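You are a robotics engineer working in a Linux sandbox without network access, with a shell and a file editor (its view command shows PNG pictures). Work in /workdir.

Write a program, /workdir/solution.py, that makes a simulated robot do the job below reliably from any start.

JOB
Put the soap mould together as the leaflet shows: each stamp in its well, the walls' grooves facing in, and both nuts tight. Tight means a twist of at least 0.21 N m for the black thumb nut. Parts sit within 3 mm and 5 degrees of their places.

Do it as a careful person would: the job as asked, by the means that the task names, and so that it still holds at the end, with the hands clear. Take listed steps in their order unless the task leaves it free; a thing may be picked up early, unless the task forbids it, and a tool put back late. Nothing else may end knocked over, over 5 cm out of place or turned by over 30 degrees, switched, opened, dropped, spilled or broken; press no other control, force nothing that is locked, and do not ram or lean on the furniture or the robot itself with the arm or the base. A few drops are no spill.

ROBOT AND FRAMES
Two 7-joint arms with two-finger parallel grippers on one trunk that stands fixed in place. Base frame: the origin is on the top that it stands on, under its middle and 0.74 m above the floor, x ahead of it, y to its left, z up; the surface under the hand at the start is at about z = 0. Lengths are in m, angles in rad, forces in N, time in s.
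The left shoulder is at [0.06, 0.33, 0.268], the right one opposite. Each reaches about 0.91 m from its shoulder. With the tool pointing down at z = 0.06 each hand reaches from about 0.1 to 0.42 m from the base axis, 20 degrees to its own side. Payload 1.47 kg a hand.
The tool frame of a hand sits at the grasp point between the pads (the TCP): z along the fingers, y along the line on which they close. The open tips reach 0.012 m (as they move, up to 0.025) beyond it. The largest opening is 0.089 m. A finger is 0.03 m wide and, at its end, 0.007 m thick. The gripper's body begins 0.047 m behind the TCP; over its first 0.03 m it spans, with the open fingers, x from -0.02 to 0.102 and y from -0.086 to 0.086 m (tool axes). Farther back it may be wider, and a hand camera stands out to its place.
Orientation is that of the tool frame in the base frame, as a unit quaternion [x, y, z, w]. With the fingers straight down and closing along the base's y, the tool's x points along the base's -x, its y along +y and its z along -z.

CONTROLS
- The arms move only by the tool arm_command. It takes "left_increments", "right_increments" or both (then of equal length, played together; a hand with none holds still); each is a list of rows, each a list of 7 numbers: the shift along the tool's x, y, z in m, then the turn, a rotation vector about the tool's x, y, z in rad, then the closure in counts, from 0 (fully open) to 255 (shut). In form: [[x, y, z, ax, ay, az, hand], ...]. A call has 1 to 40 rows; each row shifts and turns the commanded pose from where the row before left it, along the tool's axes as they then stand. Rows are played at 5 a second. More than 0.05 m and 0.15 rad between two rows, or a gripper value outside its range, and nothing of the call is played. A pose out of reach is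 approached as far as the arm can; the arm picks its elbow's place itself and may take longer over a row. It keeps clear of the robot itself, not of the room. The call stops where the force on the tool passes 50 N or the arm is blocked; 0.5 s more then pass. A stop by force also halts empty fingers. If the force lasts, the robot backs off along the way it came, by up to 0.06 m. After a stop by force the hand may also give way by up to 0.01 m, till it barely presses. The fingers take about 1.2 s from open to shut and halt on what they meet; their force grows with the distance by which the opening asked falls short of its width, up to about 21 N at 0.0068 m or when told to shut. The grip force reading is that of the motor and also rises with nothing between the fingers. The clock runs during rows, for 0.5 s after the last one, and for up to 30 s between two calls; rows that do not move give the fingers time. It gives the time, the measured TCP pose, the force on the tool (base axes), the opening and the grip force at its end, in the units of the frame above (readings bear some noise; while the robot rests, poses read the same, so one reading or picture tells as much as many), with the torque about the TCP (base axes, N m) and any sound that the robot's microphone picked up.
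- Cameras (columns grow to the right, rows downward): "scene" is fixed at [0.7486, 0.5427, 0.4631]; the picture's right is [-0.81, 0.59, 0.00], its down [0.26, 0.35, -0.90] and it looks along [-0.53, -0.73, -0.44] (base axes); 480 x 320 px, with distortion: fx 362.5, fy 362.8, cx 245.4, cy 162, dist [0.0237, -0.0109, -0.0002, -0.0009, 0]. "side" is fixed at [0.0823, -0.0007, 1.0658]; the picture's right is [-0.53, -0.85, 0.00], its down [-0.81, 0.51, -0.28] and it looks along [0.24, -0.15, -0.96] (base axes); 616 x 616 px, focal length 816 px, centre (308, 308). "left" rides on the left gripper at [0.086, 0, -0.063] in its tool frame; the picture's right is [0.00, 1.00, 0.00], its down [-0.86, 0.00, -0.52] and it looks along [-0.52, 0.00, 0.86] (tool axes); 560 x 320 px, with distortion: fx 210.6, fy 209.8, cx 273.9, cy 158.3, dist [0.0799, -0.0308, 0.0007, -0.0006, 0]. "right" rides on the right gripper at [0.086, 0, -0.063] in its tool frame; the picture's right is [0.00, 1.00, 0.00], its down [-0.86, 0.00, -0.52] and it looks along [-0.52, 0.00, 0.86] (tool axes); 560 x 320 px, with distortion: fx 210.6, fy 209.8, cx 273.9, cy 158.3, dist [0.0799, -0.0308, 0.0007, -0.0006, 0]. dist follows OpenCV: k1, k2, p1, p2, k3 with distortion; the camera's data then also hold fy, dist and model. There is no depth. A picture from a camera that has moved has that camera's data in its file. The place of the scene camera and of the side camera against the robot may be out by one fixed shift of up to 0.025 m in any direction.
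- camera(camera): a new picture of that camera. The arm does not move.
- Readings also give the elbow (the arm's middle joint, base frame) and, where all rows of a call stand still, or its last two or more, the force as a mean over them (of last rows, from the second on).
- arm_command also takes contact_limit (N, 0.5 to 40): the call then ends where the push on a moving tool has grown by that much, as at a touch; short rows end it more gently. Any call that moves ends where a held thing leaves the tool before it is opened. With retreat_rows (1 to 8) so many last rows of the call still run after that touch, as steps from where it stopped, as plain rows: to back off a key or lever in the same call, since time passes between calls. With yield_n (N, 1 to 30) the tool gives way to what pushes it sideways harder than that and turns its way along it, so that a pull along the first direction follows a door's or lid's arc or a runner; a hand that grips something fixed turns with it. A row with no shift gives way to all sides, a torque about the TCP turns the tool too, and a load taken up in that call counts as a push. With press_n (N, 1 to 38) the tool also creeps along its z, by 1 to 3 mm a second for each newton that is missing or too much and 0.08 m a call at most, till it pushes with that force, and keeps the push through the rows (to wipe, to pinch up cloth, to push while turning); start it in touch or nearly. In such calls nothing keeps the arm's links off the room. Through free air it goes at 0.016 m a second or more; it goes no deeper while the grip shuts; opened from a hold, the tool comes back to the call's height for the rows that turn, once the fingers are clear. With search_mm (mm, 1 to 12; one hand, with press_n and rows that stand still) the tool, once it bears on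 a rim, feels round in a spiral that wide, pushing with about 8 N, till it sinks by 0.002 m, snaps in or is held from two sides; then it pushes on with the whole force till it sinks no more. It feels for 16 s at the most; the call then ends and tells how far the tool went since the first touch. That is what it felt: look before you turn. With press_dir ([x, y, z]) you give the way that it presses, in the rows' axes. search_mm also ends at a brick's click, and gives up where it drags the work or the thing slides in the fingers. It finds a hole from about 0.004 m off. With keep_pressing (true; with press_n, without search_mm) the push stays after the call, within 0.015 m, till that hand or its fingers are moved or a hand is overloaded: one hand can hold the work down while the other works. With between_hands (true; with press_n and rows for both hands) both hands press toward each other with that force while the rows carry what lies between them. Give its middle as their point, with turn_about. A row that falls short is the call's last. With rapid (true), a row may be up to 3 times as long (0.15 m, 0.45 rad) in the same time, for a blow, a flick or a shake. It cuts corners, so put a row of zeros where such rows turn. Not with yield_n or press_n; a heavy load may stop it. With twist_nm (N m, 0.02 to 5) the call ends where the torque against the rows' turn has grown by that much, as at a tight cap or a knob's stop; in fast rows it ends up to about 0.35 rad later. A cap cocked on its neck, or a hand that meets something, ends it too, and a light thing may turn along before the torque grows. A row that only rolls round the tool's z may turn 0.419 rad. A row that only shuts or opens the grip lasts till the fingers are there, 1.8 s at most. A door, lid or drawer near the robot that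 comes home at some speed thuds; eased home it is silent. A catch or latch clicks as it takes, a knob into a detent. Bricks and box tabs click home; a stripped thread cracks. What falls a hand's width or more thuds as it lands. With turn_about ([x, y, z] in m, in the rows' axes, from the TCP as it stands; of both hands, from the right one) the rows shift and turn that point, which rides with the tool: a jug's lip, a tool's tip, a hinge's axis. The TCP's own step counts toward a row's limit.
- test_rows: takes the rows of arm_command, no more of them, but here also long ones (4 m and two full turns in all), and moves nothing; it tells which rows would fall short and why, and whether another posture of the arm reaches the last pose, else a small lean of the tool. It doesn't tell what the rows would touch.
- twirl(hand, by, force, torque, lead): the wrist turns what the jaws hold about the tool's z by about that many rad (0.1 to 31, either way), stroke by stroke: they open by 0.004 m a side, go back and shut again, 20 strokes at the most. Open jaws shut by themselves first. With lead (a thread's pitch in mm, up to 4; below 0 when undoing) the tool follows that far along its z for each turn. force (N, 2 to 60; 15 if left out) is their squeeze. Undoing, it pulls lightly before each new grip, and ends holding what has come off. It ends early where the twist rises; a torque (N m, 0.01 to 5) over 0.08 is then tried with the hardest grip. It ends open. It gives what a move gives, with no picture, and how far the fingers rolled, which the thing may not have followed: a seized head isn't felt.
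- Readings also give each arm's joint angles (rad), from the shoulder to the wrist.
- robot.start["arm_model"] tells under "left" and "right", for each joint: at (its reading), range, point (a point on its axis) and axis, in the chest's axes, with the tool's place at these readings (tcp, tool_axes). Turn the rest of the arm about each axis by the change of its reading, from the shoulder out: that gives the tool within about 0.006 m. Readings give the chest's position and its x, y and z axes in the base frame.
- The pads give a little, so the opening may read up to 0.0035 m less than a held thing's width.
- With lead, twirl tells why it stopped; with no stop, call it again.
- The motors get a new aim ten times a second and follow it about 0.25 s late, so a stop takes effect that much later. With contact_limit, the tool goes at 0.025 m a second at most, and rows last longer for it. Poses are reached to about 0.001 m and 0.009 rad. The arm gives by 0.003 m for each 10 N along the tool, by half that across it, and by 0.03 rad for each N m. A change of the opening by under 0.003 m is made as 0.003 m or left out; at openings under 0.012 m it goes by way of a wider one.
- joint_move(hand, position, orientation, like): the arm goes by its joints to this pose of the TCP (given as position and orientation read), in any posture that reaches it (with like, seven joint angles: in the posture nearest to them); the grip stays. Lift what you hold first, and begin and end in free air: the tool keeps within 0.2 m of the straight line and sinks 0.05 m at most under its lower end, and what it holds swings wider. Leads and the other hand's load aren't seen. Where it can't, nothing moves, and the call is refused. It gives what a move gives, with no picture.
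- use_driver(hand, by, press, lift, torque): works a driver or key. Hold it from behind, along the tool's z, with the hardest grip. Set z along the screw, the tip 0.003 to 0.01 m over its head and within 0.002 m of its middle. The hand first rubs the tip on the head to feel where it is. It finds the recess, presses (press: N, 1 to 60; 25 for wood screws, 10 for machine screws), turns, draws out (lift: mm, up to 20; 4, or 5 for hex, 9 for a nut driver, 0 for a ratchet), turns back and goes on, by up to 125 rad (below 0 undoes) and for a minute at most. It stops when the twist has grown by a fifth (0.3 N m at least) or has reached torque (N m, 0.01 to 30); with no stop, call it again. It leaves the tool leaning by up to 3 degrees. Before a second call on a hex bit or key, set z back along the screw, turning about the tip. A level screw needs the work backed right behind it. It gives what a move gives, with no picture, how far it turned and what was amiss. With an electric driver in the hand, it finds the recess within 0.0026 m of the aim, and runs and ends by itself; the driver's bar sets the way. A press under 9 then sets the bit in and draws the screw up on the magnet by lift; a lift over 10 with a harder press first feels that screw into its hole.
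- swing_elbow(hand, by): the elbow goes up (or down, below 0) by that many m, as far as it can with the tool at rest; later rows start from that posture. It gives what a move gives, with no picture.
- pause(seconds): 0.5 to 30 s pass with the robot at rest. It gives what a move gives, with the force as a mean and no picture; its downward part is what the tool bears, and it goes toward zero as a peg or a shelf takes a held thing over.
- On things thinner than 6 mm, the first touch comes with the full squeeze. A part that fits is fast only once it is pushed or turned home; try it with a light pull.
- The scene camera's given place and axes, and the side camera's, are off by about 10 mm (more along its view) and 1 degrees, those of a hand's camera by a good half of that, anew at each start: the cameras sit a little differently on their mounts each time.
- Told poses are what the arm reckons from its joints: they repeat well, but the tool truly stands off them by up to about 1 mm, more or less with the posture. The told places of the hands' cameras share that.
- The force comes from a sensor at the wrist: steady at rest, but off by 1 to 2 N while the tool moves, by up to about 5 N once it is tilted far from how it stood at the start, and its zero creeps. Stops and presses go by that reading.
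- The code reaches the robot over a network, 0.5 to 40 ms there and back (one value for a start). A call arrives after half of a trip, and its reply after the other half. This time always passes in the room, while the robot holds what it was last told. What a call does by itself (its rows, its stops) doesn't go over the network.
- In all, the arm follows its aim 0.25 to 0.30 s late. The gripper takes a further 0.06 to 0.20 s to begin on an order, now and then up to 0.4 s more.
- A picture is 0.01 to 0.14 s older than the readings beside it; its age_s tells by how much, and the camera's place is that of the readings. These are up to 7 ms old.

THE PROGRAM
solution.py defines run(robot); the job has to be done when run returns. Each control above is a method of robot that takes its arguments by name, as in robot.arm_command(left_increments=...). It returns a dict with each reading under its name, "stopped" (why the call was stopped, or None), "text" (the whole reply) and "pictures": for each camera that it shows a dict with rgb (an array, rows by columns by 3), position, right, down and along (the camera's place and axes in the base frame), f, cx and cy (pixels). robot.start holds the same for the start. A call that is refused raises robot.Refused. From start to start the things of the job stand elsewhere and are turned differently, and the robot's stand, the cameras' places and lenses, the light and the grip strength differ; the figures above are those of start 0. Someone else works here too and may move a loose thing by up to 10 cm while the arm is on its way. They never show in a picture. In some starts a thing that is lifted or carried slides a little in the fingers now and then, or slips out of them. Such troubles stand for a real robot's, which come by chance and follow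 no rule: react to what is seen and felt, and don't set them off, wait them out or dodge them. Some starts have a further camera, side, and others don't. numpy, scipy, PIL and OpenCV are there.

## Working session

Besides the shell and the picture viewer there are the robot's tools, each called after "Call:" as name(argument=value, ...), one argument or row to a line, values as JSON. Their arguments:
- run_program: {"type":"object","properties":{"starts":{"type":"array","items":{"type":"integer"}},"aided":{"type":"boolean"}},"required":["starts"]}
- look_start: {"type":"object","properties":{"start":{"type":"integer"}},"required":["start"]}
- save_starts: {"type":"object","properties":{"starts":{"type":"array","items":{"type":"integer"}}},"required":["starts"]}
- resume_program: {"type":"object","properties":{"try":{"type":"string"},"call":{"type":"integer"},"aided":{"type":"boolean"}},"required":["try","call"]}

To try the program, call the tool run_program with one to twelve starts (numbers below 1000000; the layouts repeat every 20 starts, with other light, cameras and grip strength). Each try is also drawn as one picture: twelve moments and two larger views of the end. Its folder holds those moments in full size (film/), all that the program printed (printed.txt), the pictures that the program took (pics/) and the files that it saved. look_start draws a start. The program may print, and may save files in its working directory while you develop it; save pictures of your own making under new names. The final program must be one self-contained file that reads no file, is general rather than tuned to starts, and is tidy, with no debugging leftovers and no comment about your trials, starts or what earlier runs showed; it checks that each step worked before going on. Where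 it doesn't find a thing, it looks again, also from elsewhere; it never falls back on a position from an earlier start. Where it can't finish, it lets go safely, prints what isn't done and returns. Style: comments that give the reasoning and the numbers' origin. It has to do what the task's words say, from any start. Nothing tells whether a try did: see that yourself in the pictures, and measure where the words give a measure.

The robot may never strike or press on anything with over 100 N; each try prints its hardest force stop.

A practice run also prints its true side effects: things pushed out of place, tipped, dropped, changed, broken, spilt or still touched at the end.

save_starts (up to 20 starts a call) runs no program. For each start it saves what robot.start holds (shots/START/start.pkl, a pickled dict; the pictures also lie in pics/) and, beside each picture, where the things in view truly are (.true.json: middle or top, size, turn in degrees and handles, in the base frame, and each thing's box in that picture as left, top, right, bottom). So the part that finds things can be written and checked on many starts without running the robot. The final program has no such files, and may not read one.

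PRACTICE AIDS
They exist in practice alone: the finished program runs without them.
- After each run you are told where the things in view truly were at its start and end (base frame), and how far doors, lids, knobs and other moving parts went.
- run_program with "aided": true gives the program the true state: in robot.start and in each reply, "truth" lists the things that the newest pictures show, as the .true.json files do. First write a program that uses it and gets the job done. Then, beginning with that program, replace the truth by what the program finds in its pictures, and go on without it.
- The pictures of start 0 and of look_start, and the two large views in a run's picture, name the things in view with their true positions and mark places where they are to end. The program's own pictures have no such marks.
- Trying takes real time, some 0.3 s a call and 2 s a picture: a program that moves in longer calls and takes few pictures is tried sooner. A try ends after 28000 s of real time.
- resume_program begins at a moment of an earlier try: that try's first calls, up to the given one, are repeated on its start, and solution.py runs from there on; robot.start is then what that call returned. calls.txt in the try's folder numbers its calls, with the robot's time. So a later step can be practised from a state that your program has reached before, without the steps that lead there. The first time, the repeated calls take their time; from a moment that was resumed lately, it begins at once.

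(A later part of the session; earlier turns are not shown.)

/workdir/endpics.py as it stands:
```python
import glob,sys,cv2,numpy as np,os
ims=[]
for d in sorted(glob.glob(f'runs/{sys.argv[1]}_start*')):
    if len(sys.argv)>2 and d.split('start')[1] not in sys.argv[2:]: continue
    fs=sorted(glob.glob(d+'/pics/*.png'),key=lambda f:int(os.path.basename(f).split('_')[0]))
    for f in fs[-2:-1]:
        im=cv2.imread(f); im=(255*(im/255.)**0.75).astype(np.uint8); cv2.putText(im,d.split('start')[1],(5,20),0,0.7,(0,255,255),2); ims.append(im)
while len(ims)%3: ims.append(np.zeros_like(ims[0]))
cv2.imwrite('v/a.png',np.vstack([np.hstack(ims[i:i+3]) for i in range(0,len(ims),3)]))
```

Call:
run_program(
  starts=[243,246,248,251,252,254,255,256,258,259,244,247],
)

```text
start 243: the program ran to its end; ended at 1496 s after 781 calls; force stops 0; side effects: none; picture: runs/037_start243/film.png
truly, at the start (base frame, m): soap mould base middle [0.314, 0.044, 0.047], turned -95.0 degrees; long wall middle [0.18, 0.345, 0.028], turned 90.0 degrees; short wall middle [0.437, 0.488, 0.02], turned -55.0 degrees; cross divider middle [0.388, 0.412, 0.028], turned -90.0 degrees; long wall middle [0.232, 0.345, 0.028], turned 90.0 degrees; short wall middle [0.336, 0.281, 0.028], turned 90.0 degrees; cross divider middle [0.388, 0.278, 0.028], turned -90.0 degrees; long divider middle [0.284, 0.345, 0.028], turned -90.0 degrees; lavender stamp middle [0.32, -0.245, 0.015], turned -132.0 degrees; lavender stamp middle [0.173, -0.368, 0.007], turned -129.0 degrees; pine stamp middle [0.346, -0.151, 0.015], turned -150.0 degrees; pine stamp middle [0.154, -0.237, 0.015], turned 99.0 degrees; honey stamp middle [0.419, -0.152, 0.015], turned 57.0 degrees;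 honey stamp middle [0.416, -0.239, 0.015], turned 169.0 degrees; clamp bar middle [0.3, -0.299, 0.022], turned 0.0 degrees; black thumb nut middle [0.286, -0.374, 0.009], turned 26.0 degrees
truly, at the end (base frame, m): soap mould base middle [0.314, 0.044, 0.047], turned -95.0 degrees; long wall middle [0.37, 0.04, 0.053], turned 85.0 degrees; short wall middle [0.306, -0.052, 0.053], turned -4.0 degrees; cross divider middle [0.316, 0.075, 0.053], turned 176.0 degrees; long wall middle [0.256, 0.049, 0.053], turned -95.0 degrees; short wall middle [0.321, 0.14, 0.053], turned 175.0 degrees; cross divider middle [0.31, 0.013, 0.053], turned -4.0 degrees; long divider middle [0.313, 0.044, 0.053], turned 85.0 degrees; lavender stamp middle [0.292, 0.109, 0.035], turned -60.0 degrees; lavender stamp middle [0.345, 0.104, 0.035], turned -44.0 degrees; pine stamp middle [0.287, 0.047, 0.035], turned 175.0 degrees; pine stamp middle [0.341, 0.041, 0.035], turned 95.0 degrees; honey stamp middle [0.336, -0.019, 0.035], turned 119.0 degrees; honey stamp middle [0.282, -0.015, 0.035], turned -171.0 degrees; clamp bar middle [0.314, 0.045, 0.079], turned 85.0 degrees; black thumb nut middle [0.324, 0.176, 0.093], turned 91.0 degrees
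The mould is together and both nuts are tight.

start 246: the program ran to its end; ended at 1596 s after 842 calls; force stops 0; side effects: none; picture: runs/037_start246/film.png
truly, at the start (base frame, m): soap mould base middle [0.37, -0.01, 0.047], turned -92.0 degrees; long wall middle [0.216, 0.173, 0.028], turned 117.0 degrees; short wall middle [0.386, 0.359, 0.028], turned 90.0 degrees; cross divider middle [0.438, 0.362, 0.028], turned -90.0 degrees; long wall middle [0.36, 0.348, 0.028], turned -88.0 degrees; short wall middle [0.386, 0.231, 0.028], turned 90.0 degrees; cross divider middle [0.438, 0.228, 0.028], turned -90.0 degrees; long divider middle [0.334, 0.295, 0.028], turned -90.0 degrees; lavender stamp middle [0.228, -0.297, 0.015], turned 15.0 degrees; lavender stamp middle [0.289, -0.204, 0.015], turned 82.0 degrees; pine stamp middle [0.379, -0.216, 0.015], turned -90.0 degrees; pine stamp middle [0.379, -0.286, 0.015], turned -90.0 degrees; honey stamp middle [0.516, -0.254, 0.011], turned 77.0 degrees; honey stamp middle [0.451, -0.286, 0.015], turned -90.0 degrees; clamp bar middle [0.35, -0.349, 0.022], turned 0.0 degrees; black thumb nut middle [0.283, -0.441, 0.009], turned -59.0 degrees
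truly, at the end (base frame, m): soap mould base middle [0.37, -0.011, 0.047], turned -92.0 degrees; long wall middle [0.428, -0.012, 0.053], turned 88.0 degrees; short wall middle [0.368, -0.107, 0.053], turned -2.0 degrees; cross divider middle [0.372, 0.02, 0.053], turned 179.0 degrees; long wall middle [0.314, -0.009, 0.053], turned -92.0 degrees; short wall middle [0.373, 0.085, 0.053], turned 178.0 degrees; cross divider middle [0.369, -0.042, 0.053], turned -2.0 degrees; long divider middle [0.371, -0.011, 0.053], turned -92.0 degrees; lavender stamp middle [0.4, 0.05, 0.035], turned 28.0 degrees; lavender stamp middle [0.346, 0.053, 0.035], turned 155.0 degrees; pine stamp middle [0.398, -0.011, 0.035], turned -107.0 degrees; pine stamp middle [0.344, -0.009, 0.035], turned -62.0 degrees; honey stamp middle [0.395, -0.073, 0.035], turned 127.0 degrees; honey stamp middle [0.341, -0.071, 0.035], turned -62.0 degrees; clamp bar middle [0.371, -0.01, 0.079], turned 88.0 degrees; black thumb nut middle [0.375, 0.121, 0.094], turned 50.0 degrees
Trying again: the right hand has no way to [ 0.4  -0.07  0.16].
The mould is together and both nuts are tight.

start 248: the program ran to its end; ended at 1469 s after 772 calls; force stops 0; side effects: none; picture: runs/037_start248/film.png
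truly, at the start (base frame, m): soap mould base middle [0.316, 0.043, 0.047], turned -92.0 degrees; long wall middle [0.189, 0.345, 0.028], turned 89.0 degrees; short wall middle [0.427, 0.416, 0.028], turned 94.0 degrees; cross divider middle [0.398, 0.408, 0.028], turned -91.0 degrees; long wall middle [0.371, 0.364, 0.028], turned -93.0 degrees; short wall middle [0.344, 0.278, 0.028], turned 89.0 degrees; cross divider middle [0.396, 0.274, 0.028], turned -91.0 degrees; long divider middle [0.293, 0.343, 0.028], turned -91.0 degrees; lavender stamp middle [0.257, -0.166, 0.015], turned -90.0 degrees; lavender stamp middle [0.184, -0.24, 0.015], turned -67.0 degrees; pine stamp middle [0.332, -0.152, 0.015], turned 8.0 degrees; pine stamp middle [0.329, -0.236, 0.015], turned -90.0 degrees; honey stamp middle [0.401, -0.166, 0.015], turned -90.0 degrees; honey stamp middle [0.389, -0.228, 0.015], turned -30.0 degrees; clamp bar middle [0.3, -0.299, 0.022], turned 0.0 degrees; black thumb nut middle [0.279, -0.368, 0.009], turned -135.0 degrees
truly, at the end (base frame, m): soap mould base middle [0.316, 0.043, 0.047], turned -92.0 degrees; long wall middle [0.373, 0.041, 0.053], turned 88.0 degrees; short wall middle [0.313, -0.053, 0.053], turned -2.0 degrees; cross divider middle [0.316, 0.012, 0.053], turned 178.0 degrees; long wall middle [0.259, 0.044, 0.053], turned -92.0 degrees; short wall middle [0.319, 0.139, 0.053], turned 178.0 degrees; cross divider middle [0.317, 0.074, 0.053], turned -1.0 degrees; long divider middle [0.316, 0.044, 0.053], turned 88.0 degrees; lavender stamp middle [0.292, 0.106, 0.035], turned 13.0 degrees; lavender stamp middle [0.345, 0.104, 0.035], turned -39.0 degrees; pine stamp middle [0.343, 0.042, 0.035], turned -23.0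 degrees; pine stamp middle [0.289, 0.044, 0.035], turned -47.0 degrees; honey stamp middle [0.341, -0.019, 0.035], turned -2.0 degrees; honey stamp middle [0.287, -0.018, 0.035], turned -2.0 degrees; clamp bar middle [0.315, 0.043, 0.079], turned 88.0 degrees; black thumb nut middle [0.32, 0.175, 0.094], turned 1.0 degrees
The mould is together and both nuts are tight.

start 251: the program ran to its end; ended at 1741 s after 863 calls; force stops 0; side effects: none; picture: runs/037_start251/film.png
truly, at the start (base frame, m): soap mould base middle [0.274, -0.112, 0.047], turned 179.0 degrees; long wall middle [0.18, 0.245, 0.028], turned 90.0 degrees; short wall middle [0.336, 0.309, 0.028], turned 90.0 degrees; cross divider middle [0.388, 0.312, 0.028], turned -90.0 degrees; long wall middle [0.232, 0.245, 0.028], turned 90.0 degrees; short wall middle [0.336, 0.181, 0.028], turned 90.0 degrees; cross divider middle [0.388, 0.178, 0.028], turned -90.0 degrees; long divider middle [0.284, 0.245, 0.028], turned -90.0 degrees; lavender stamp middle [0.256, -0.337, 0.015], turned 69.0 degrees; lavender stamp middle [0.227, -0.486, 0.007], turned -152.0 degrees; pine stamp middle [0.329, -0.266, 0.015], turned -90.0 degrees; pine stamp middle [0.347, -0.338, 0.015], turned -23.0 degrees; honey stamp middle [0.401, -0.266, 0.015], turned -90.0 degrees; honey stamp middle [0.401, -0.336, 0.015], turned -90.0 degrees; clamp bar middle [0.3, -0.399, 0.022], turned 0.0 degrees; black thumb nut middle [0.163, -0.24, 0.017], turned -107.0 degrees
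truly, at the end (base frame, m): soap mould base middle [0.273, -0.112, 0.047], turned 179.0 degrees; long wall middle [0.274, -0.055, 0.053], turned 179.0 degrees; short wall middle [0.177, -0.111, 0.053], turned -91.0 degrees; cross divider middle [0.304, -0.113, 0.053], turned -91.0 degrees; long wall middle [0.272, -0.169, 0.053], turned -1.0 degrees; short wall middle [0.37, -0.114, 0.053], turned 89.0 degrees; cross divider middle [0.242, -0.112, 0.053], turned -91.0 degrees; long divider middle [0.273, -0.112, 0.053], turned -1.0 degrees; lavender stamp middle [0.212, -0.083, 0.035], turned 8.0 degrees; lavender stamp middle [0.211, -0.138, 0.035], turned -63.0 degrees; pine stamp middle [0.273, -0.139, 0.035], turned -60.0 degrees; pine stamp middle [0.274, -0.085, 0.035], turned 36.0 degrees; honey stamp middle [0.336, -0.086, 0.035], turned -91.0 degrees; honey stamp middle [0.335, -0.14, 0.035], turned -136.0 degrees; clamp bar middle [0.274, -0.112, 0.079], turned -1.0 degrees; black thumb nut middle [0.405, -0.114, 0.094], turned 139.0 degrees
Trying again: the long wall slipped out of the fingers.
Trying again: the long wall slipped out of the fingers.
The mould is together and both nuts are tight.

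start 252: the program ran to its end; ended at 2402 s after 1333 calls; force stops 0; side effects: none; picture: runs/037_start252/film.png
truly, at the start (base frame, m): soap mould base middle [0.305, -0.06, 0.047], turned -90.0 degrees; long wall middle [0.18, 0.245, 0.028], turned 90.0 degrees; short wall middle [0.439, 0.335, 0.02], turned 87.0 degrees; cross divider middle [0.388, 0.312, 0.028], turned -90.0 degrees; long wall middle [0.232, 0.245, 0.028], turned 90.0 degrees; short wall middle [0.336, 0.181, 0.028], turned 90.0 degrees; cross divider middle [0.388, 0.178, 0.028], turned -90.0 degrees; long divider middle [0.284, 0.245, 0.028], turned -90.0 degrees; lavender stamp middle [0.25, -0.481, 0.007], turned 146.0 degrees; lavender stamp middle [0.269, -0.312, 0.015], turned 150.0 degrees; pine stamp middle [0.329, -0.266, 0.015], turned -90.0 degrees; pine stamp middle [0.347, -0.345, 0.015], turned 171.0 degrees; honey stamp middle [0.401, -0.266, 0.015], turned -90.0 degrees; honey stamp middle [0.419, -0.349, 0.015], turned -162.0 degrees; clamp bar middle [0.3, -0.399, 0.022], turned 0.0 degrees; black thumb nut middle [0.166, -0.256, 0.017], turned -26.0 degrees
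truly, at the end (base frame, m): soap mould base middle [0.305, -0.06, 0.047], turned -90.0 degrees; long wall middle [0.248, -0.06, 0.053], turned -90.0 degrees; short wall middle [0.305, -0.156, 0.053], turned 0.0 degrees; cross divider middle [0.306, -0.029, 0.053], turned 180.0 degrees; long wall middle [0.363, -0.06, 0.053], turned 90.0 degrees; short wall middle [0.305, 0.036, 0.053], turned -180.0 degrees; cross divider middle [0.306, -0.091, 0.053], turned -1.0 degrees; long divider middle [0.305, -0.06, 0.053], turned -90.0 degrees; lavender stamp middle [0.278, 0.002, 0.035], turned 113.0 degrees; lavender stamp middle [0.332, 0.002, 0.035], turned -165.0 degrees; pine stamp middle [0.332, -0.06, 0.035], turned -30.0 degrees; pine stamp middle [0.277, -0.06, 0.035], turned -84.0 degrees; honey stamp middle [0.278, -0.122, 0.035], turned -60.0 degrees; honey stamp middle [0.333, -0.122, 0.035], turned -147.0 degrees; clamp bar middle [0.306, -0.059, 0.079], turned 90.0 degrees; black thumb nut middle [0.305, -0.192, 0.094], turned 22.0 degrees
Trying again: the lavender stamp is no longer where it was.
Trying again: the long wall did not go into its seat.
Trying again: the long divider did not go into its seat.
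Trying again: the long divider did not go into its seat.
Trying again: the cross divider is no longer where it was.
The mould is together and both nuts are tight.

start 254: the program ran to its end; ended at 1559 s after 815 calls; force stops 0; side effects: none; picture: runs/037_start254/film.png
truly, at the start (base frame, m): soap mould base middle [0.337, -0.185, 0.047], turned 179.0 degrees; long wall middle [0.263, 0.074, 0.028], turned 179.0 degrees; short wall middle [0.467, 0.276, 0.028], turned 99.0 degrees; cross divider middle [0.438, 0.262, 0.028], turned -90.0 degrees; long wall middle [0.282, 0.195, 0.028], turned 90.0 degrees; short wall middle [0.386, 0.131, 0.028], turned 90.0 degrees; cross divider middle [0.438, 0.128, 0.028], turned -90.0 degrees; long divider middle [0.334, 0.195, 0.028], turned -90.0 degrees; lavender stamp middle [0.307, -0.316, 0.015], turned -90.0 degrees; lavender stamp middle [0.292, -0.382, 0.015], turned 89.0 degrees; pine stamp middle [0.379, -0.316, 0.015], turned -90.0 degrees; pine stamp middle [0.379, -0.386, 0.015], turned -90.0 degrees; honey stamp middle [0.512, -0.36, 0.012], turned 90.0 degrees; honey stamp middle [0.433, -0.4, 0.015], turned -152.0 degrees; clamp bar middle [0.263, -0.48, 0.013], turned -3.0 degrees; black thumb nut middle [0.235, -0.316, 0.017], turned -90.0 degrees
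truly, at the end (base frame, m): soap mould base middle [0.337, -0.185, 0.047], turned 179.0 degrees; long wall middle [0.339, -0.128, 0.053], turned 179.0 degrees; short wall middle [0.241, -0.183, 0.053], turned -91.0 degrees; cross divider middle [0.368, -0.186, 0.053], turned -91.0 degrees; long wall middle [0.336, -0.242, 0.053], turned -1.0 degrees; short wall middle [0.434, -0.187, 0.053], turned 89.0 degrees; cross divider middle [0.306, -0.184, 0.053], turned -91.0 degrees; long divider middle [0.337, -0.185, 0.053], turned -1.0 degrees; lavender stamp middle [0.276, -0.157, 0.035], turned -136.0 degrees; lavender stamp middle [0.275, -0.211, 0.035], turned 88.0 degrees; pine stamp middle [0.337, -0.212, 0.035], turned -46.0 degrees; pine stamp middle [0.338, -0.158, 0.035], turned -61.0 degrees; honey stamp middle [0.399, -0.213, 0.035], turned 35.0 degrees; honey stamp middle [0.4, -0.159, 0.035], turned -168.0 degrees; clamp bar middle [0.338, -0.186, 0.079], turned -1.0 degrees; black thumb nut middle [0.469, -0.187, 0.093], turned -18.0 degrees
Trying again: the short wall slipped out of the fingers.
The mould is together and both nuts are tight.

start 255: the program ran to its end; ended at 1558 s after 847 calls; force stops 0; side effects: none; picture: runs/037_start255/film.png
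truly, at the start (base frame, m): soap mould base middle [0.328, -0.01, 0.047], turned -13.0 degrees; long wall middle [0.23, 0.295, 0.028], turned 90.0 degrees; short wall middle [0.386, 0.359, 0.028], turned 90.0 degrees; cross divider middle [0.438, 0.362, 0.028], turned -90.0 degrees; long wall middle [0.282, 0.295, 0.028], turned 90.0 degrees; short wall middle [0.468, 0.343, 0.028], turned 98.0 degrees; cross divider middle [0.438, 0.228, 0.028], turned -90.0 degrees; long divider middle [0.334, 0.295, 0.028], turned -90.0 degrees; lavender stamp middle [0.334, -0.438, 0.007], turned 137.0 degrees; lavender stamp middle [0.309, -0.221, 0.015], turned 60.0 degrees; pine stamp middle [0.379, -0.193, 0.015], turned 107.0 degrees; pine stamp middle [0.379, -0.286, 0.015], turned -90.0 degrees; honey stamp middle [0.514, -0.29, 0.012], turned -178.0 degrees; honey stamp middle [0.451, -0.286, 0.015], turned -90.0 degrees; clamp bar middle [0.35, -0.349, 0.022], turned 0.0 degrees; black thumb nut middle [0.253, -0.437, 0.009], turned -44.0 degrees
truly, at the end (base frame, m): soap mould base middle [0.328, -0.01, 0.047], turned -13.0 degrees; long wall middle [0.315, -0.065, 0.053], turned -13.0 degrees; short wall middle [0.234, 0.011, 0.053], turned -102.0 degrees; cross divider middle [0.298, -0.003, 0.053], turned 77.0 degrees; long wall middle [0.34, 0.046, 0.053], turned 167.0 degrees; short wall middle [0.422, -0.031, 0.053], turned 77.0 degrees; cross divider middle [0.358, -0.017, 0.053], turned -102.0 degrees; long divider middle [0.328, -0.01, 0.053], turned -13.0 degrees; lavender stamp middle [0.274, 0.03, 0.035], turned -10.0 degrees; lavender stamp middle [0.261, -0.023, 0.035], turned 62.0 degrees; pine stamp middle [0.333, 0.016, 0.035], turned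 124.0 degrees; pine stamp middle [0.322, -0.036, 0.035], turned -58.0 degrees; honey stamp middle [0.382, -0.05, 0.035], turned 124.0 degrees; honey stamp middle [0.394, 0.003, 0.035], turned -81.0 degrees; clamp bar middle [0.328, -0.01, 0.079], turned -13.0 degrees; black thumb nut middle [0.199, 0.019, 0.094], turned 71.0 degrees
Trying again: the lavender stamp slipped out of the fingers.
Trying again: the honey stamp does not sit right.
The mould is together and both nuts are tight.

start 256: the program ran to its end; ended at 1715 s after 849 calls; force stops 0; side effects: none; picture: runs/037_start256/film.png
truly, at the start (base frame, m): soap mould base middle [0.281, -0.088, 0.047], turned -180.0 degrees; long wall middle [0.173, 0.143, 0.028], turned -82.0 degrees; short wall middle [0.461, 0.321, 0.005], turned 85.0 degrees; cross divider middle [0.398, 0.318, 0.028], turned -89.0 degrees; long wall middle [0.244, 0.247, 0.028], turned 91.0 degrees; short wall middle [0.349, 0.186, 0.028], turned 91.0 degrees; cross divider middle [0.401, 0.184, 0.028], turned -89.0 degrees; long divider middle [0.296, 0.249, 0.028], turned -89.0 degrees; lavender stamp middle [0.169, -0.28, 0.015], turned -176.0 degrees; lavender stamp middle [0.183, -0.226, 0.012], turned -84.0 degrees; pine stamp middle [0.329, -0.228, 0.013], turned 45.0 degrees; pine stamp middle [0.329, -0.336, 0.015], turned -90.0 degrees; honey stamp middle [0.415, -0.224, 0.012], turned -142.0 degrees; honey stamp middle [0.401, -0.336, 0.015], turned -90.0 degrees; clamp bar middle [0.3, -0.399, 0.022], turned 0.0 degrees; black thumb nut middle [0.245, -0.475, 0.009], turned -148.0 degrees
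truly, at the end (base frame, m): soap mould base middle [0.281, -0.088, 0.047], turned -180.0 degrees; long wall middle [0.282, -0.145, 0.053], turned 0.0 degrees; short wall middle [0.185, -0.088, 0.053], turned -90.0 degrees; cross divider middle [0.25, -0.089, 0.053], turned -90.0 degrees; long wall middle [0.281, -0.031, 0.053], turned -180.0 degrees; short wall middle [0.378, -0.088, 0.053], turned 90.0 degrees; cross divider middle [0.312, -0.088, 0.053], turned -89.0 degrees; long divider middle [0.281, -0.088, 0.053], turned 0.0 degrees; lavender stamp middle [0.343, -0.061, 0.035], turned 154.0 degrees; lavender stamp middle [0.344, -0.115, 0.035], turned -7.0 degrees; pine stamp middle [0.282, -0.115, 0.035], turned -177.0 degrees; pine stamp middle [0.281, -0.061, 0.035], turned -45.0 degrees; honey stamp middle [0.219, -0.061, 0.035], turned 89.0 degrees; honey stamp middle [0.219, -0.116, 0.035], turned -47.0 degrees; clamp bar middle [0.281, -0.088, 0.079], turned 0.0 degrees; black thumb nut middle [0.149, -0.089, 0.094], turned -27.0 degrees
Trying again: the lavender stamp is no longer where it was.
The mould is together and both nuts are tight.

start 258: the program ran to its end; ended at 1658 s after 903 calls; force stops 0; side effects: none; picture: runs/037_start258/film.png
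truly, at the start (base frame, m): soap mould base middle [0.305, -0.06, 0.047], turned -90.0 degrees; long wall middle [0.18, 0.245, 0.028], turned 90.0 degrees; short wall middle [0.44, 0.233, 0.02], turned 90.0 degrees; cross divider middle [0.388, 0.312, 0.028], turned -90.0 degrees; long wall middle [0.232, 0.245, 0.028], turned 90.0 degrees; short wall middle [0.365, 0.249, 0.028], turned -86.0 degrees; cross divider middle [0.388, 0.178, 0.028], turned -90.0 degrees; long divider middle [0.284, 0.245, 0.028], turned -90.0 degrees; lavender stamp middle [0.245, -0.468, 0.007], turned -6.0 degrees; lavender stamp middle [0.254, -0.319, 0.015], turned -82.0 degrees; pine stamp middle [0.329, -0.266, 0.015], turned -90.0 degrees; pine stamp middle [0.329, -0.336, 0.015], turned -90.0 degrees; honey stamp middle [0.423, -0.229, 0.013], turned -82.0 degrees; honey stamp middle [0.401, -0.336, 0.015], turned -90.0 degrees; clamp bar middle [0.3, -0.399, 0.022], turned 0.0 degrees; black thumb nut middle [0.203, -0.23, 0.013], turned 172.0 degrees
truly, at the end (base frame, m): soap mould base middle [0.305, -0.06, 0.047], turned -90.0 degrees; long wall middle [0.248, -0.06, 0.053], turned -90.0 degrees; short wall middle [0.305, 0.036, 0.053], turned -180.0 degrees; cross divider middle [0.306, -0.029, 0.053], turned 0.0 degrees; long wall middle [0.363, -0.06, 0.053], turned 90.0 degrees; short wall middle [0.305, -0.156, 0.053], turned 0.0 degrees; cross divider middle [0.305, -0.091, 0.053], turned 0.0 degrees; long divider middle [0.305, -0.06, 0.053], turned -90.0 degrees; lavender stamp middle [0.278, 0.003, 0.035], turned 46.0 degrees; lavender stamp middle [0.332, 0.001, 0.035], turned -36.0 degrees; pine stamp middle [0.332, -0.06, 0.035], turned -30.0 degrees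; pine stamp middle [0.278, -0.06, 0.035], turned -45.0 degrees; honey stamp middle [0.333, -0.121, 0.035], turned -168.0 degrees; honey stamp middle [0.279, -0.122, 0.035], turned -63.0 degrees; clamp bar middle [0.305, -0.06, 0.079], turned 90.0 degrees; black thumb nut middle [0.305, 0.072, 0.094], turned 108.0 degrees
Trying again: the lavender stamp is no longer where it was.
Trying again: the fingers did not get the thumb nut.
The mould is together and both nuts are tight.

start 259: the program ran to its end; ended at 1499 s after 779 calls; force stops 0; side effects: none; picture: runs/037_start259/film.png
truly, at the start (base frame, m): soap mould base middle [0.355, -0.11, 0.047], turned -90.0 degrees; long wall middle [0.23, 0.195, 0.028], turned 90.0 degrees; short wall middle [0.386, 0.259, 0.028], turned 90.0 degrees; cross divider middle [0.438, 0.262, 0.028], turned -90.0 degrees; long wall middle [0.282, 0.195, 0.028], turned 90.0 degrees; short wall middle [0.471, 0.168, 0.028], turned -106.0 degrees; cross divider middle [0.438, 0.128, 0.028], turned -90.0 degrees; long divider middle [0.334, 0.195, 0.028], turned -90.0 degrees; lavender stamp middle [0.23, -0.53, 0.007], turned 106.0 degrees; lavender stamp middle [0.232, -0.382, 0.015], turned -36.0 degrees; pine stamp middle [0.439, -0.328, 0.015], turned 44.0 degrees; pine stamp middle [0.379, -0.386, 0.015], turned -90.0 degrees; honey stamp middle [0.505, -0.394, 0.014], turned 84.0 degrees; honey stamp middle [0.451, -0.386, 0.015], turned -90.0 degrees; clamp bar middle [0.35, -0.449, 0.022], turned 0.0 degrees; black thumb nut middle [0.205, -0.287, 0.016], turned 141.0 degrees
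truly, at the end (base frame, m): soap mould base middle [0.355, -0.11, 0.047], turned -90.0 degrees; long wall middle [0.412, -0.11, 0.053], turned 90.0 degrees; short wall middle [0.355, -0.014, 0.053], turned 180.0 degrees; cross divider middle [0.356, -0.141, 0.053], turned 0.0 degrees; long wall middle [0.298, -0.11, 0.053], turned -90.0 degrees; short wall middle [0.355, -0.206, 0.053], turned 0.0 degrees; cross divider middle [0.356, -0.079, 0.053], turned 0.0 degrees; long divider middle [0.356, -0.11, 0.053], turned -90.0 degrees; lavender stamp middle [0.382, -0.048, 0.035], turned -164.0 degrees; lavender stamp middle [0.328, -0.048, 0.035], turned -67.0 degrees; pine stamp middle [0.329, -0.11, 0.035], turned 134.0 degrees; pine stamp middle [0.382, -0.11, 0.035], turned -45.0 degrees; honey stamp middle [0.383, -0.172, 0.035], turned 38.0 degrees; honey stamp middle [0.328, -0.172, 0.035], turned -45.0 degrees; clamp bar middle [0.355, -0.11, 0.079], turned 90.0 degrees; black thumb nut middle [0.355, -0.242, 0.094], turned 165.0 degrees
The mould is together and both nuts are tight.

start 244: the program ran to its end; ended at 1799 s after 955 calls; force stops 0; side effects: none; picture: runs/037_start244/film.png
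truly, at the start (base frame, m): soap mould base middle [0.358, -0.106, 0.047], turned -91.0 degrees; long wall middle [0.23, 0.195, 0.028], turned 90.0 degrees; short wall middle [0.386, 0.259, 0.028], turned 90.0 degrees; cross divider middle [0.438, 0.262, 0.028], turned -90.0 degrees; long wall middle [0.282, 0.195, 0.028], turned 90.0 degrees; short wall middle [0.386, 0.131, 0.028], turned 90.0 degrees; cross divider middle [0.438, 0.128, 0.028], turned -90.0 degrees; long divider middle [0.334, 0.195, 0.028], turned -90.0 degrees; lavender stamp middle [0.257, -0.33, 0.015], turned 115.0 degrees; lavender stamp middle [0.321, -0.339, 0.015], turned -161.0 degrees; pine stamp middle [0.379, -0.316, 0.015], turned -90.0 degrees; pine stamp middle [0.379, -0.386, 0.015], turned -90.0 degrees; honey stamp middle [0.436, -0.328, 0.015], turned -126.0 degrees; honey stamp middle [0.451, -0.386, 0.015], turned -90.0 degrees; clamp bar middle [0.259, -0.456, 0.02], turned -4.0 degrees; black thumb nut middle [0.221, -0.269, 0.009], turned 65.0 degrees
truly, at the end (base frame, m): soap mould base middle [0.358, -0.106, 0.047], turned -91.0 degrees; long wall middle [0.415, -0.107, 0.053], turned 89.0 degrees; short wall middle [0.359, -0.009, 0.053], turned 179.0 degrees; cross divider middle [0.358, -0.137, 0.053], turned -1.0 degrees; long wall middle [0.3, -0.105, 0.053], turned -91.0 degrees; short wall middle [0.356, -0.202, 0.053], turned -1.0 degrees; cross divider middle [0.357, -0.075, 0.053], turned -1.0 degrees; long divider middle [0.357, -0.106, 0.053], turned -91.0 degrees; lavender stamp middle [0.385, -0.044, 0.035], turned 159.0 degrees; lavender stamp middle [0.332, -0.044, 0.035], turned -27.0 degrees; pine stamp middle [0.331, -0.105, 0.035],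 turned -31.0 degrees; pine stamp middle [0.385, -0.106, 0.035], turned -58.0 degrees; honey stamp middle [0.331, -0.167, 0.035], turned -52.0 degrees; honey stamp middle [0.383, -0.168, 0.035], turned -145.0 degrees; clamp bar middle [0.358, -0.105, 0.079], turned 89.0 degrees; black thumb nut middle [0.356, -0.238, 0.094], turned -172.0 degrees
Trying again: the pine stamp is no longer where it was.
Trying again: the short wall slipped out of the fingers.
Trying again: the long divider did not go into its seat.
The mould is together and both nuts are tight.

start 247: the program ran to its end; ended at 1835 s after 826 calls; force stops 0; side effects: none; picture: runs/037_start247/film.png
truly, at the start (base frame, m): soap mould base middle [0.323, -0.114, 0.047], turned 12.0 degrees; long wall middle [0.23, 0.195, 0.028], turned 90.0 degrees; short wall middle [0.386, 0.259, 0.028], turned 90.0 degrees; cross divider middle [0.438, 0.262, 0.028], turned -90.0 degrees; long wall middle [0.282, 0.195, 0.028], turned 90.0 degrees; short wall middle [0.333, 0.028, 0.005], turned -159.0 degrees; cross divider middle [0.438, 0.128, 0.028], turned -90.0 degrees; long divider middle [0.334, 0.195, 0.028], turned -90.0 degrees; lavender stamp middle [0.306, -0.393, 0.015], turned -91.0 degrees; lavender stamp middle [0.359, -0.261, 0.007], turned -164.0 degrees; pine stamp middle [0.379, -0.316, 0.015], turned -90.0 degrees; pine stamp middle [0.379, -0.386, 0.015], turned -90.0 degrees; honey stamp middle [0.454, -0.299, 0.015], turned 106.0 degrees; honey stamp middle [0.451, -0.386, 0.015], turned -90.0 degrees; clamp bar middle [0.35, -0.449, 0.022], turned 0.0 degrees; black thumb nut middle [0.254, -0.264, 0.015], turned 173.0 degrees
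truly, at the end (base frame, m): soap mould base middle [0.323, -0.114, 0.047], turned 12.0 degrees; long wall middle [0.311, -0.058, 0.053], turned -168.0 degrees; short wall middle [0.417, -0.094, 0.053], turned 102.0 degrees; cross divider middle [0.293, -0.12, 0.053], turned -78.0 degrees; long wall middle [0.334, -0.17, 0.053], turned 12.0 degrees; short wall middle [0.229, -0.133, 0.053], turned 102.0 degrees; cross divider middle [0.353, -0.108, 0.053], turned -78.0 degrees; long divider middle [0.323, -0.114, 0.053], turned 12.0 degrees; lavender stamp middle [0.377, -0.074, 0.035], turned -94.0 degrees; lavender stamp middle [0.389, -0.127, 0.035], turned 73.0 degrees; pine stamp middle [0.318, -0.087, 0.035], turned -48.0 degrees; pine stamp middle [0.328, -0.14, 0.035], turned -19.0 degrees; honey stamp middle [0.257, -0.1, 0.035], turned 103.0 degrees; honey stamp middle [0.268, -0.152, 0.035], turned -49.0 degrees; clamp bar middle [0.324, -0.114, 0.079], turned 12.0 degrees; black thumb nut middle [0.452, -0.086, 0.094], turned -149.0 degrees
The mould is together and both nuts are tight.
```

```bash
cd /workdir; python endpics.py 037; ls runs/037_start252/pics | wc -l; cat sheet.py; cat pv.py; cat dev.py; cat build.sh
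```

```text
646
import glob,sys,cv2,numpy as np,os
d=glob.glob(f'runs/{sys.argv[1]}*')[0]; a,b=int(sys.argv[2]),int(sys.argv[3]); cols=int(sys.argv[4]); sc=float(sys.argv[5]); ims=[]
for f in sorted(glob.glob(d+'/pics/*.png'),key=lambda f:int(os.path.basename(f).split('_')[0])):
    n=int(os.path.basename(f).split('_')[0])
    if a<=n<=b:
        im=cv2.imread(f); im=cv2.resize((255*(im/255.)**0.7).astype(np.uint8),None,fx=sc,fy=sc,interpolation=cv2.INTER_AREA); cv2.putText(im,str(n),(5,16),0,0.55,(0,255,255),2); ims.append(im)
while len(ims)%cols: ims.append(np.zeros_like(ims[0]))
cv2.imwrite('v/a.png',np.vstack([np.hstack(ims[i:i+cols]) for i in range(0,len(ims),cols)])); print(len(ims))
# views from the pics folder of an unaided run
from sv import *
import json,main
dev.quiet=True
def picviews(run,opening=0.0889,most=10**9):
    d=glob.glob(f'/workdir/runs/{run}*')[0]; H={n:FH(n) for n in ('left','right')}; V=[]
    for f in sorted(glob.glob(d+'/pics/*.png')):
        n,cam=os.path.basename(f)[:-4].split('_')
        if int(n)==0 or int(n)>most or cam not in H: continue
        p=json.load(open(f[:-3]+'json')); p['rgb']=cv2.imread(f)[...,::-1]
        c=shift(*p['position']); c[:3,:3]=Rotation.from_matrix(np.array([p['right'],p['down'],p['along']]).T).as_matrix()
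        h=H[cam]; h.pose=c@inv(CAMERA_IN_TOOL); h.opening=opening
        v=View(p,h); v.raw=p['rgb']; v.call=int(n); V.append(v)
    return H,V
import pickle, time, os, glob, numpy as np
LIMIT=2000; SECONDS=9000
class End(BaseException): pass
class Recorder:
    """Wraps the robot; logs every call. With a replay list, the first calls are answered from an earlier log."""
    def __init__(s,robot,replay=None,write=True):
        s.r=robot; s.replay=replay or []; s.Refused=robot.Refused; s.n=0; s.t0=time.time()
        s.start=s.replay[0][2] if s.replay else robot.start
        s.f=open('log.pkl' if write else os.devnull,'wb'); pickle.dump(('start',{},s.start),s.f)
    def __getattr__(s,name):
        def call(**kw):
            s.n+=1
            if s.n>LIMIT or time.time()-s.t0>SECONDS: dev('GUARD'); raise SystemExit('guard')
            if s.n<len(s.replay):
                nm,k,r=s.replay[s.n]
                if nm!=name or set(k)!=set(kw): dev('REPLAY MISMATCH',nm,list(k),name,list(kw)); raise End()
                pickle.dump((nm,k,r),s.f)
                if 'refused' in r: raise s.Refused(r['refused'])
                return r
            try: r=getattr(s.r,name)(**kw)
            except s.Refused as e:
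                pickle.dump((name,kw,{'refused':str(e)}),s.f); s.f.flush(); raise
            pickle.dump((name,kw,r),s.f); s.f.flush()
            if r.get('sound'): dev('SOUND',r['sound'])
            return r
        return call
class Dropper:
    """Test harness: lets a carried part fall now and then, the way a slip would."""
    def __init__(s,rec,most):
        s.rec=rec; s.start=rec.start; s.Refused=rec.Refused; s.left=most; s.last=rec.start; s.shut={}; s.fresh={}
        s.rng=np.random.default_rng(int(abs(np.sum(rec.start['pictures']['left']['rgb'][::7,::7].astype(int)))))
    def __getattr__(s,name):
        def call(**kw):
            if name=='joint_move' and s.fresh.pop(kw['hand'],None) and s.left:
                h=kw['hand']; w=s.last[h+'_opening']
                p=0.16 if w>0.033 else 0.35 if w>0.02 else 0.4 if w>0.012 else 0.25 if w>0.006 else 0.33
                if w>0.002 and s.rng.random()<p:
                    s.left-=1; u=min(1,s.rng.uniform(-0.2,1.3)); dev('INJECT',w,u)
                    if u==1: s.rec.joint_move(**kw)
                    elif u>0:
                        a,b=np.array(s.last[h+'_position']),np.array(kw['position']); near=u<0.5
                        try: s.rec.joint_move(hand=h,position=[*((1-u)*a+u*b)[:2],max(a[2],b[2])],like=s.last[h+'_joint angles'] if near else kw['like'],orientation=s.last[h+'_orientation'] if near else kw['orientation'])
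                        except s.Refused: pass
                    c=int(np.interp(w+0.012,[0.0,0.0101,0.0187,0.0367,0.0538],[255,225,200,150,100]))
                    s.rec.arm_command(**{h+'_increments':[[0]*6+[c]]})
                    r=dict(s.rec.arm_command(**{h+'_increments':[[0]*6+[255]]})); r['stopped']='the held thing left the tool'; s.last=r
                    return r
            r=getattr(s.rec,name)(**kw)
            if name=='arm_command':
                (key,rows),=[(k,v) for k,v in kw.items() if k.endswith('increments')]; h=key.split('_')[0]; shut=rows[-1][6]==255
                if shut!=s.shut.get(h): s.fresh[h]=shut
                s.shut[h]=shut
            if 'left_opening' in r: s.last=r
            return r
        return call
class NoRobot:
    class Refused(Exception): pass
    def __getattr__(s,name): raise End()
def read(path,most=10**9):
    if not os.path.isdir(path): path=glob.glob(f'/workdir/runs/{path}*')[0]
    out=[]
    with open(path+'/log.pkl','rb') as f:
        while len(out)<=most:
            try: out.append(pickle.load(f))
            except Exception: break
    return out
_rec=None; _f=None; quiet=False
def recorder(robot):
    global _rec,_f
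    if isinstance(robot,Recorder): _rec=robot; return robot
    replay=None
    if robot.start['t']>1:
        run,n=open('/workdir/replay.txt').read().split(); replay=read(run,int(n))
    _rec=Recorder(robot,replay); _f=open('dev.txt','w')
    return Dropper(_rec,int(open('/workdir/inject.txt').read())) if os.path.exists('/workdir/inject.txt') else _rec
def offline(run,most=10**9): return recorder(Recorder(NoRobot(),read(run,most),write=False))
def fmt(a):
    if isinstance(a,np.ndarray) and a.shape==(4,4):
        R=a[:3,:3]; yaw=np.degrees(np.arctan2(R[1,0],R[0,0])); pitch=-np.degrees(np.arcsin(np.clip(R[2,0],-1,1))); roll=np.degrees(np.arctan2(R[2,1],R[2,2]))
        return '<%.1f %.1f %.1f|r%.1f p%.1f y%.1f>'%(*a[:3,3]*1000,roll,pitch,yaw)
    if isinstance(a,np.ndarray):
        if len(a)==3 and 0<abs(a).max()<0.045: return '['+' '.join('%.1f'%(x*1000) for x in a)+']m'
        return '['+' '.join('%.2f'%x for x in a)+']'
    if isinstance(a,(float,np.floating)): return '%.4f'%a if abs(a)<0.1 else '%.2f'%a
    return str(a)
def dev(*a):
    line=' '.join(fmt(x) for x in a)
    if _f: _f.write(f'{_rec.n} {line}\n'); _f.flush()
    elif not quiet: print(_rec.n if _rec else '',line)
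cd /workdir; cat src/*.py > main.py; grep -v '# dev$' main.py > final.py
```

View /workdir/v/a.png

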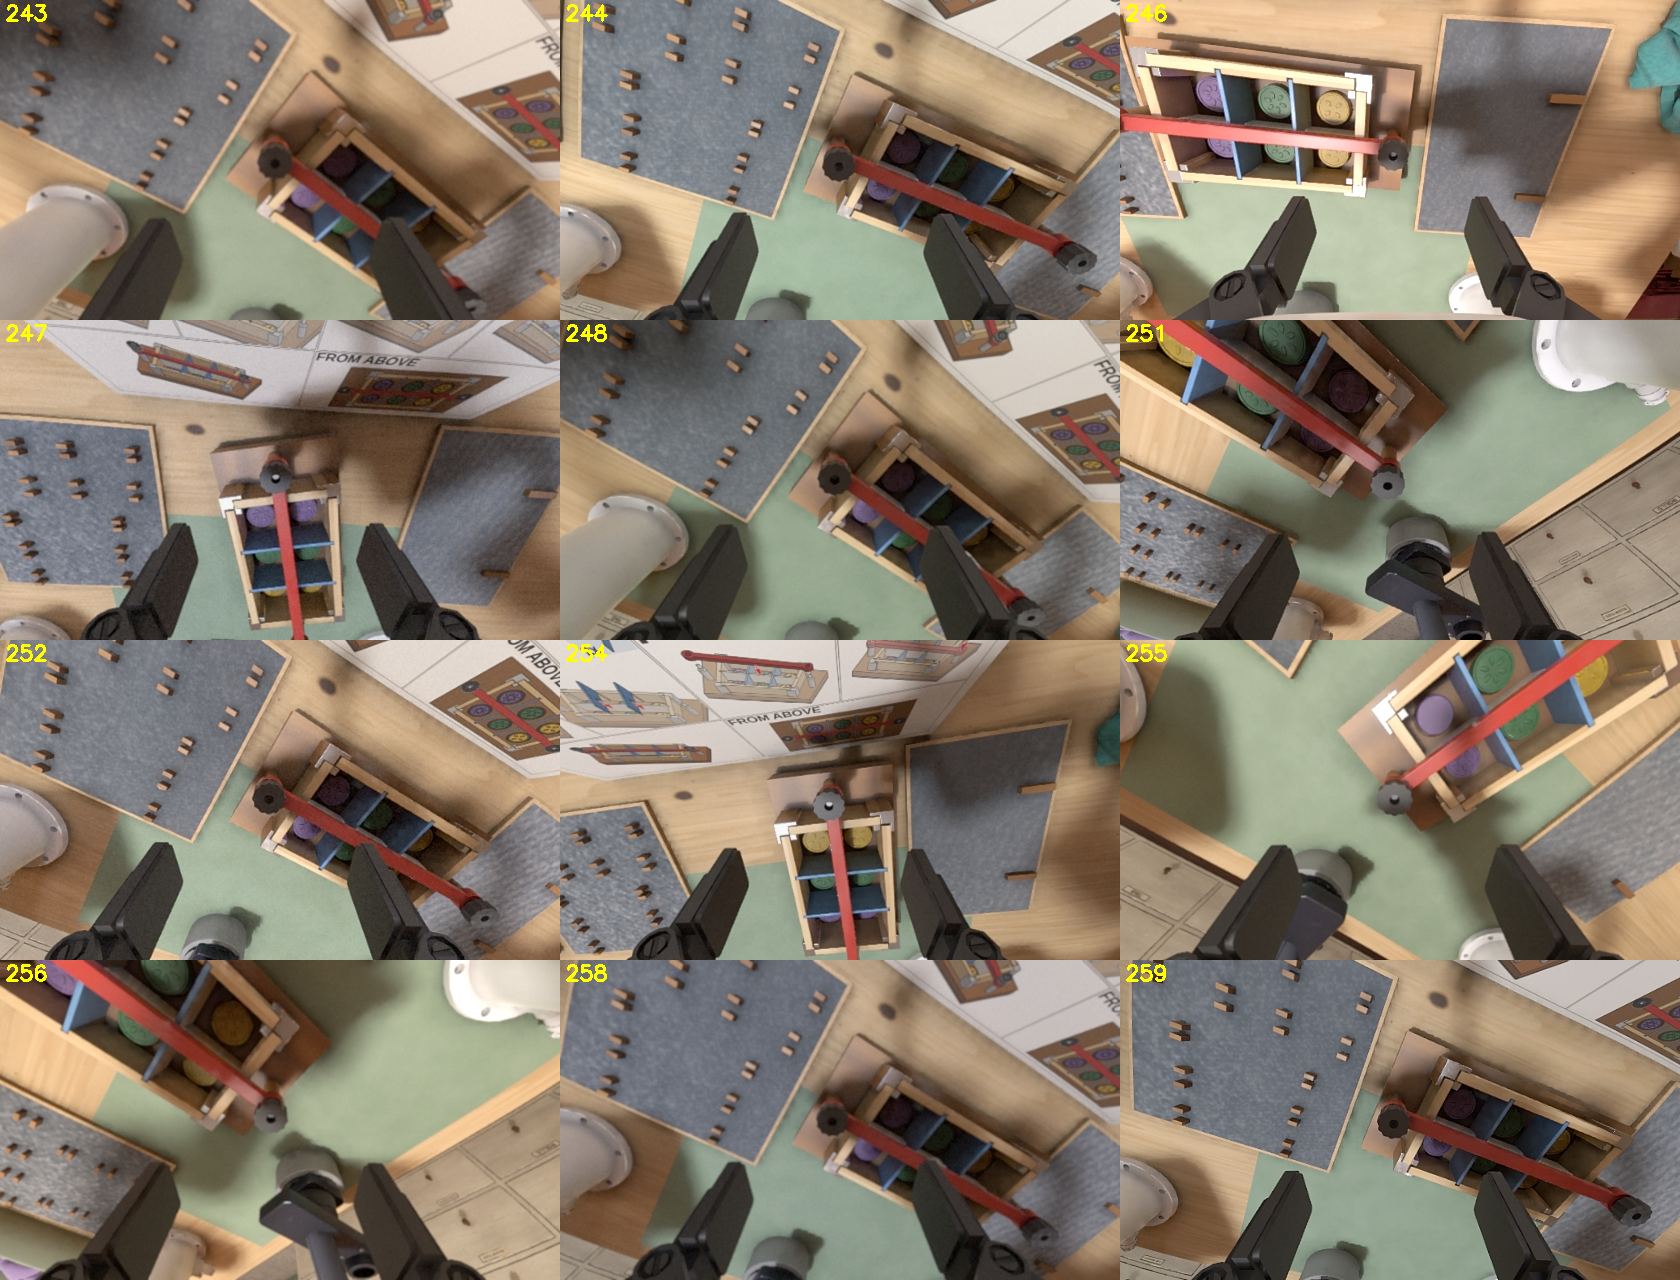

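```bash
cd /workdir && ls runs/037_start255/pics/*.png | sed 's/.*\///' | tr '\n' ' ' | cut -c1-1500; echo; python sheet.py 037_start255 95 215 5 0.6; ls runs/037_start255 runs/037_start255/film
```

```text
000_left.png 000_right.png 000_scene.png 000_side.png 006_left.png 010_left.png 013_left.png 017_left.png 020_left.png 024_left.png 028_left.png 033_right.png 036_right.png 040_right.png 043_right.png 047_right.png 050_right.png 054_right.png 058_right.png 061_right.png 065_right.png 068_right.png 072_right.png 077_left.png 081_left.png 084_left.png 088_left.png 091_left.png 096_right.png 099_right.png 106_right.png 108_right.png 117_right.png 119_right.png 125_right.png 130_right.png 134_right.png 137_right.png 140_right.png 147_right.png 149_right.png 160_right.png 164_right.png 167_right.png 170_right.png 174_right.png 177_right.png 183_right.png 185_right.png 194_right.png 196_right.png 202_right.png 207_right.png 210_right.png 214_right.png 217_right.png 223_right.png 225_right.png 234_right.png 236_right.png 242_right.png 247_right.png 250_right.png 253_right.png 256_right.png 263_right.png 265_right.png 273_right.png 276_right.png 281_right.png 286_right.png 289_right.png 293_right.png 296_right.png 301_right.png 303_right.png 312_right.png 314_right.png 319_right.png 324_right.png 327_right.png 332_right.png 335_right.png 342_right.png 344_right.png 356_right.png 358_right.png 363_right.png 368_right.png 372_right.png 375_right.png 378_right.png 380_right.png 383_right.png 386_right.png 390_left.png 393_left.png 399_left.png 401_left.png 409_left.png 411_left.png 413_left.png 418_left.png 425_left.png 430_left.png 433_left.png 437_left.png 440_left.png 445_left.png 44

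30
runs/037_start255:
calls.txt
film
film.png
pics
printed.txt
solution.py

runs/037_start255/film:
00_0s.png
01_35s.png
02_102s.png
03_183s.png
04_258s.png
05_356s.png
06_557s.png
07_767s.png
08_951s.png
09_1116s.png
10_1374s.png
11_1558s.png
```

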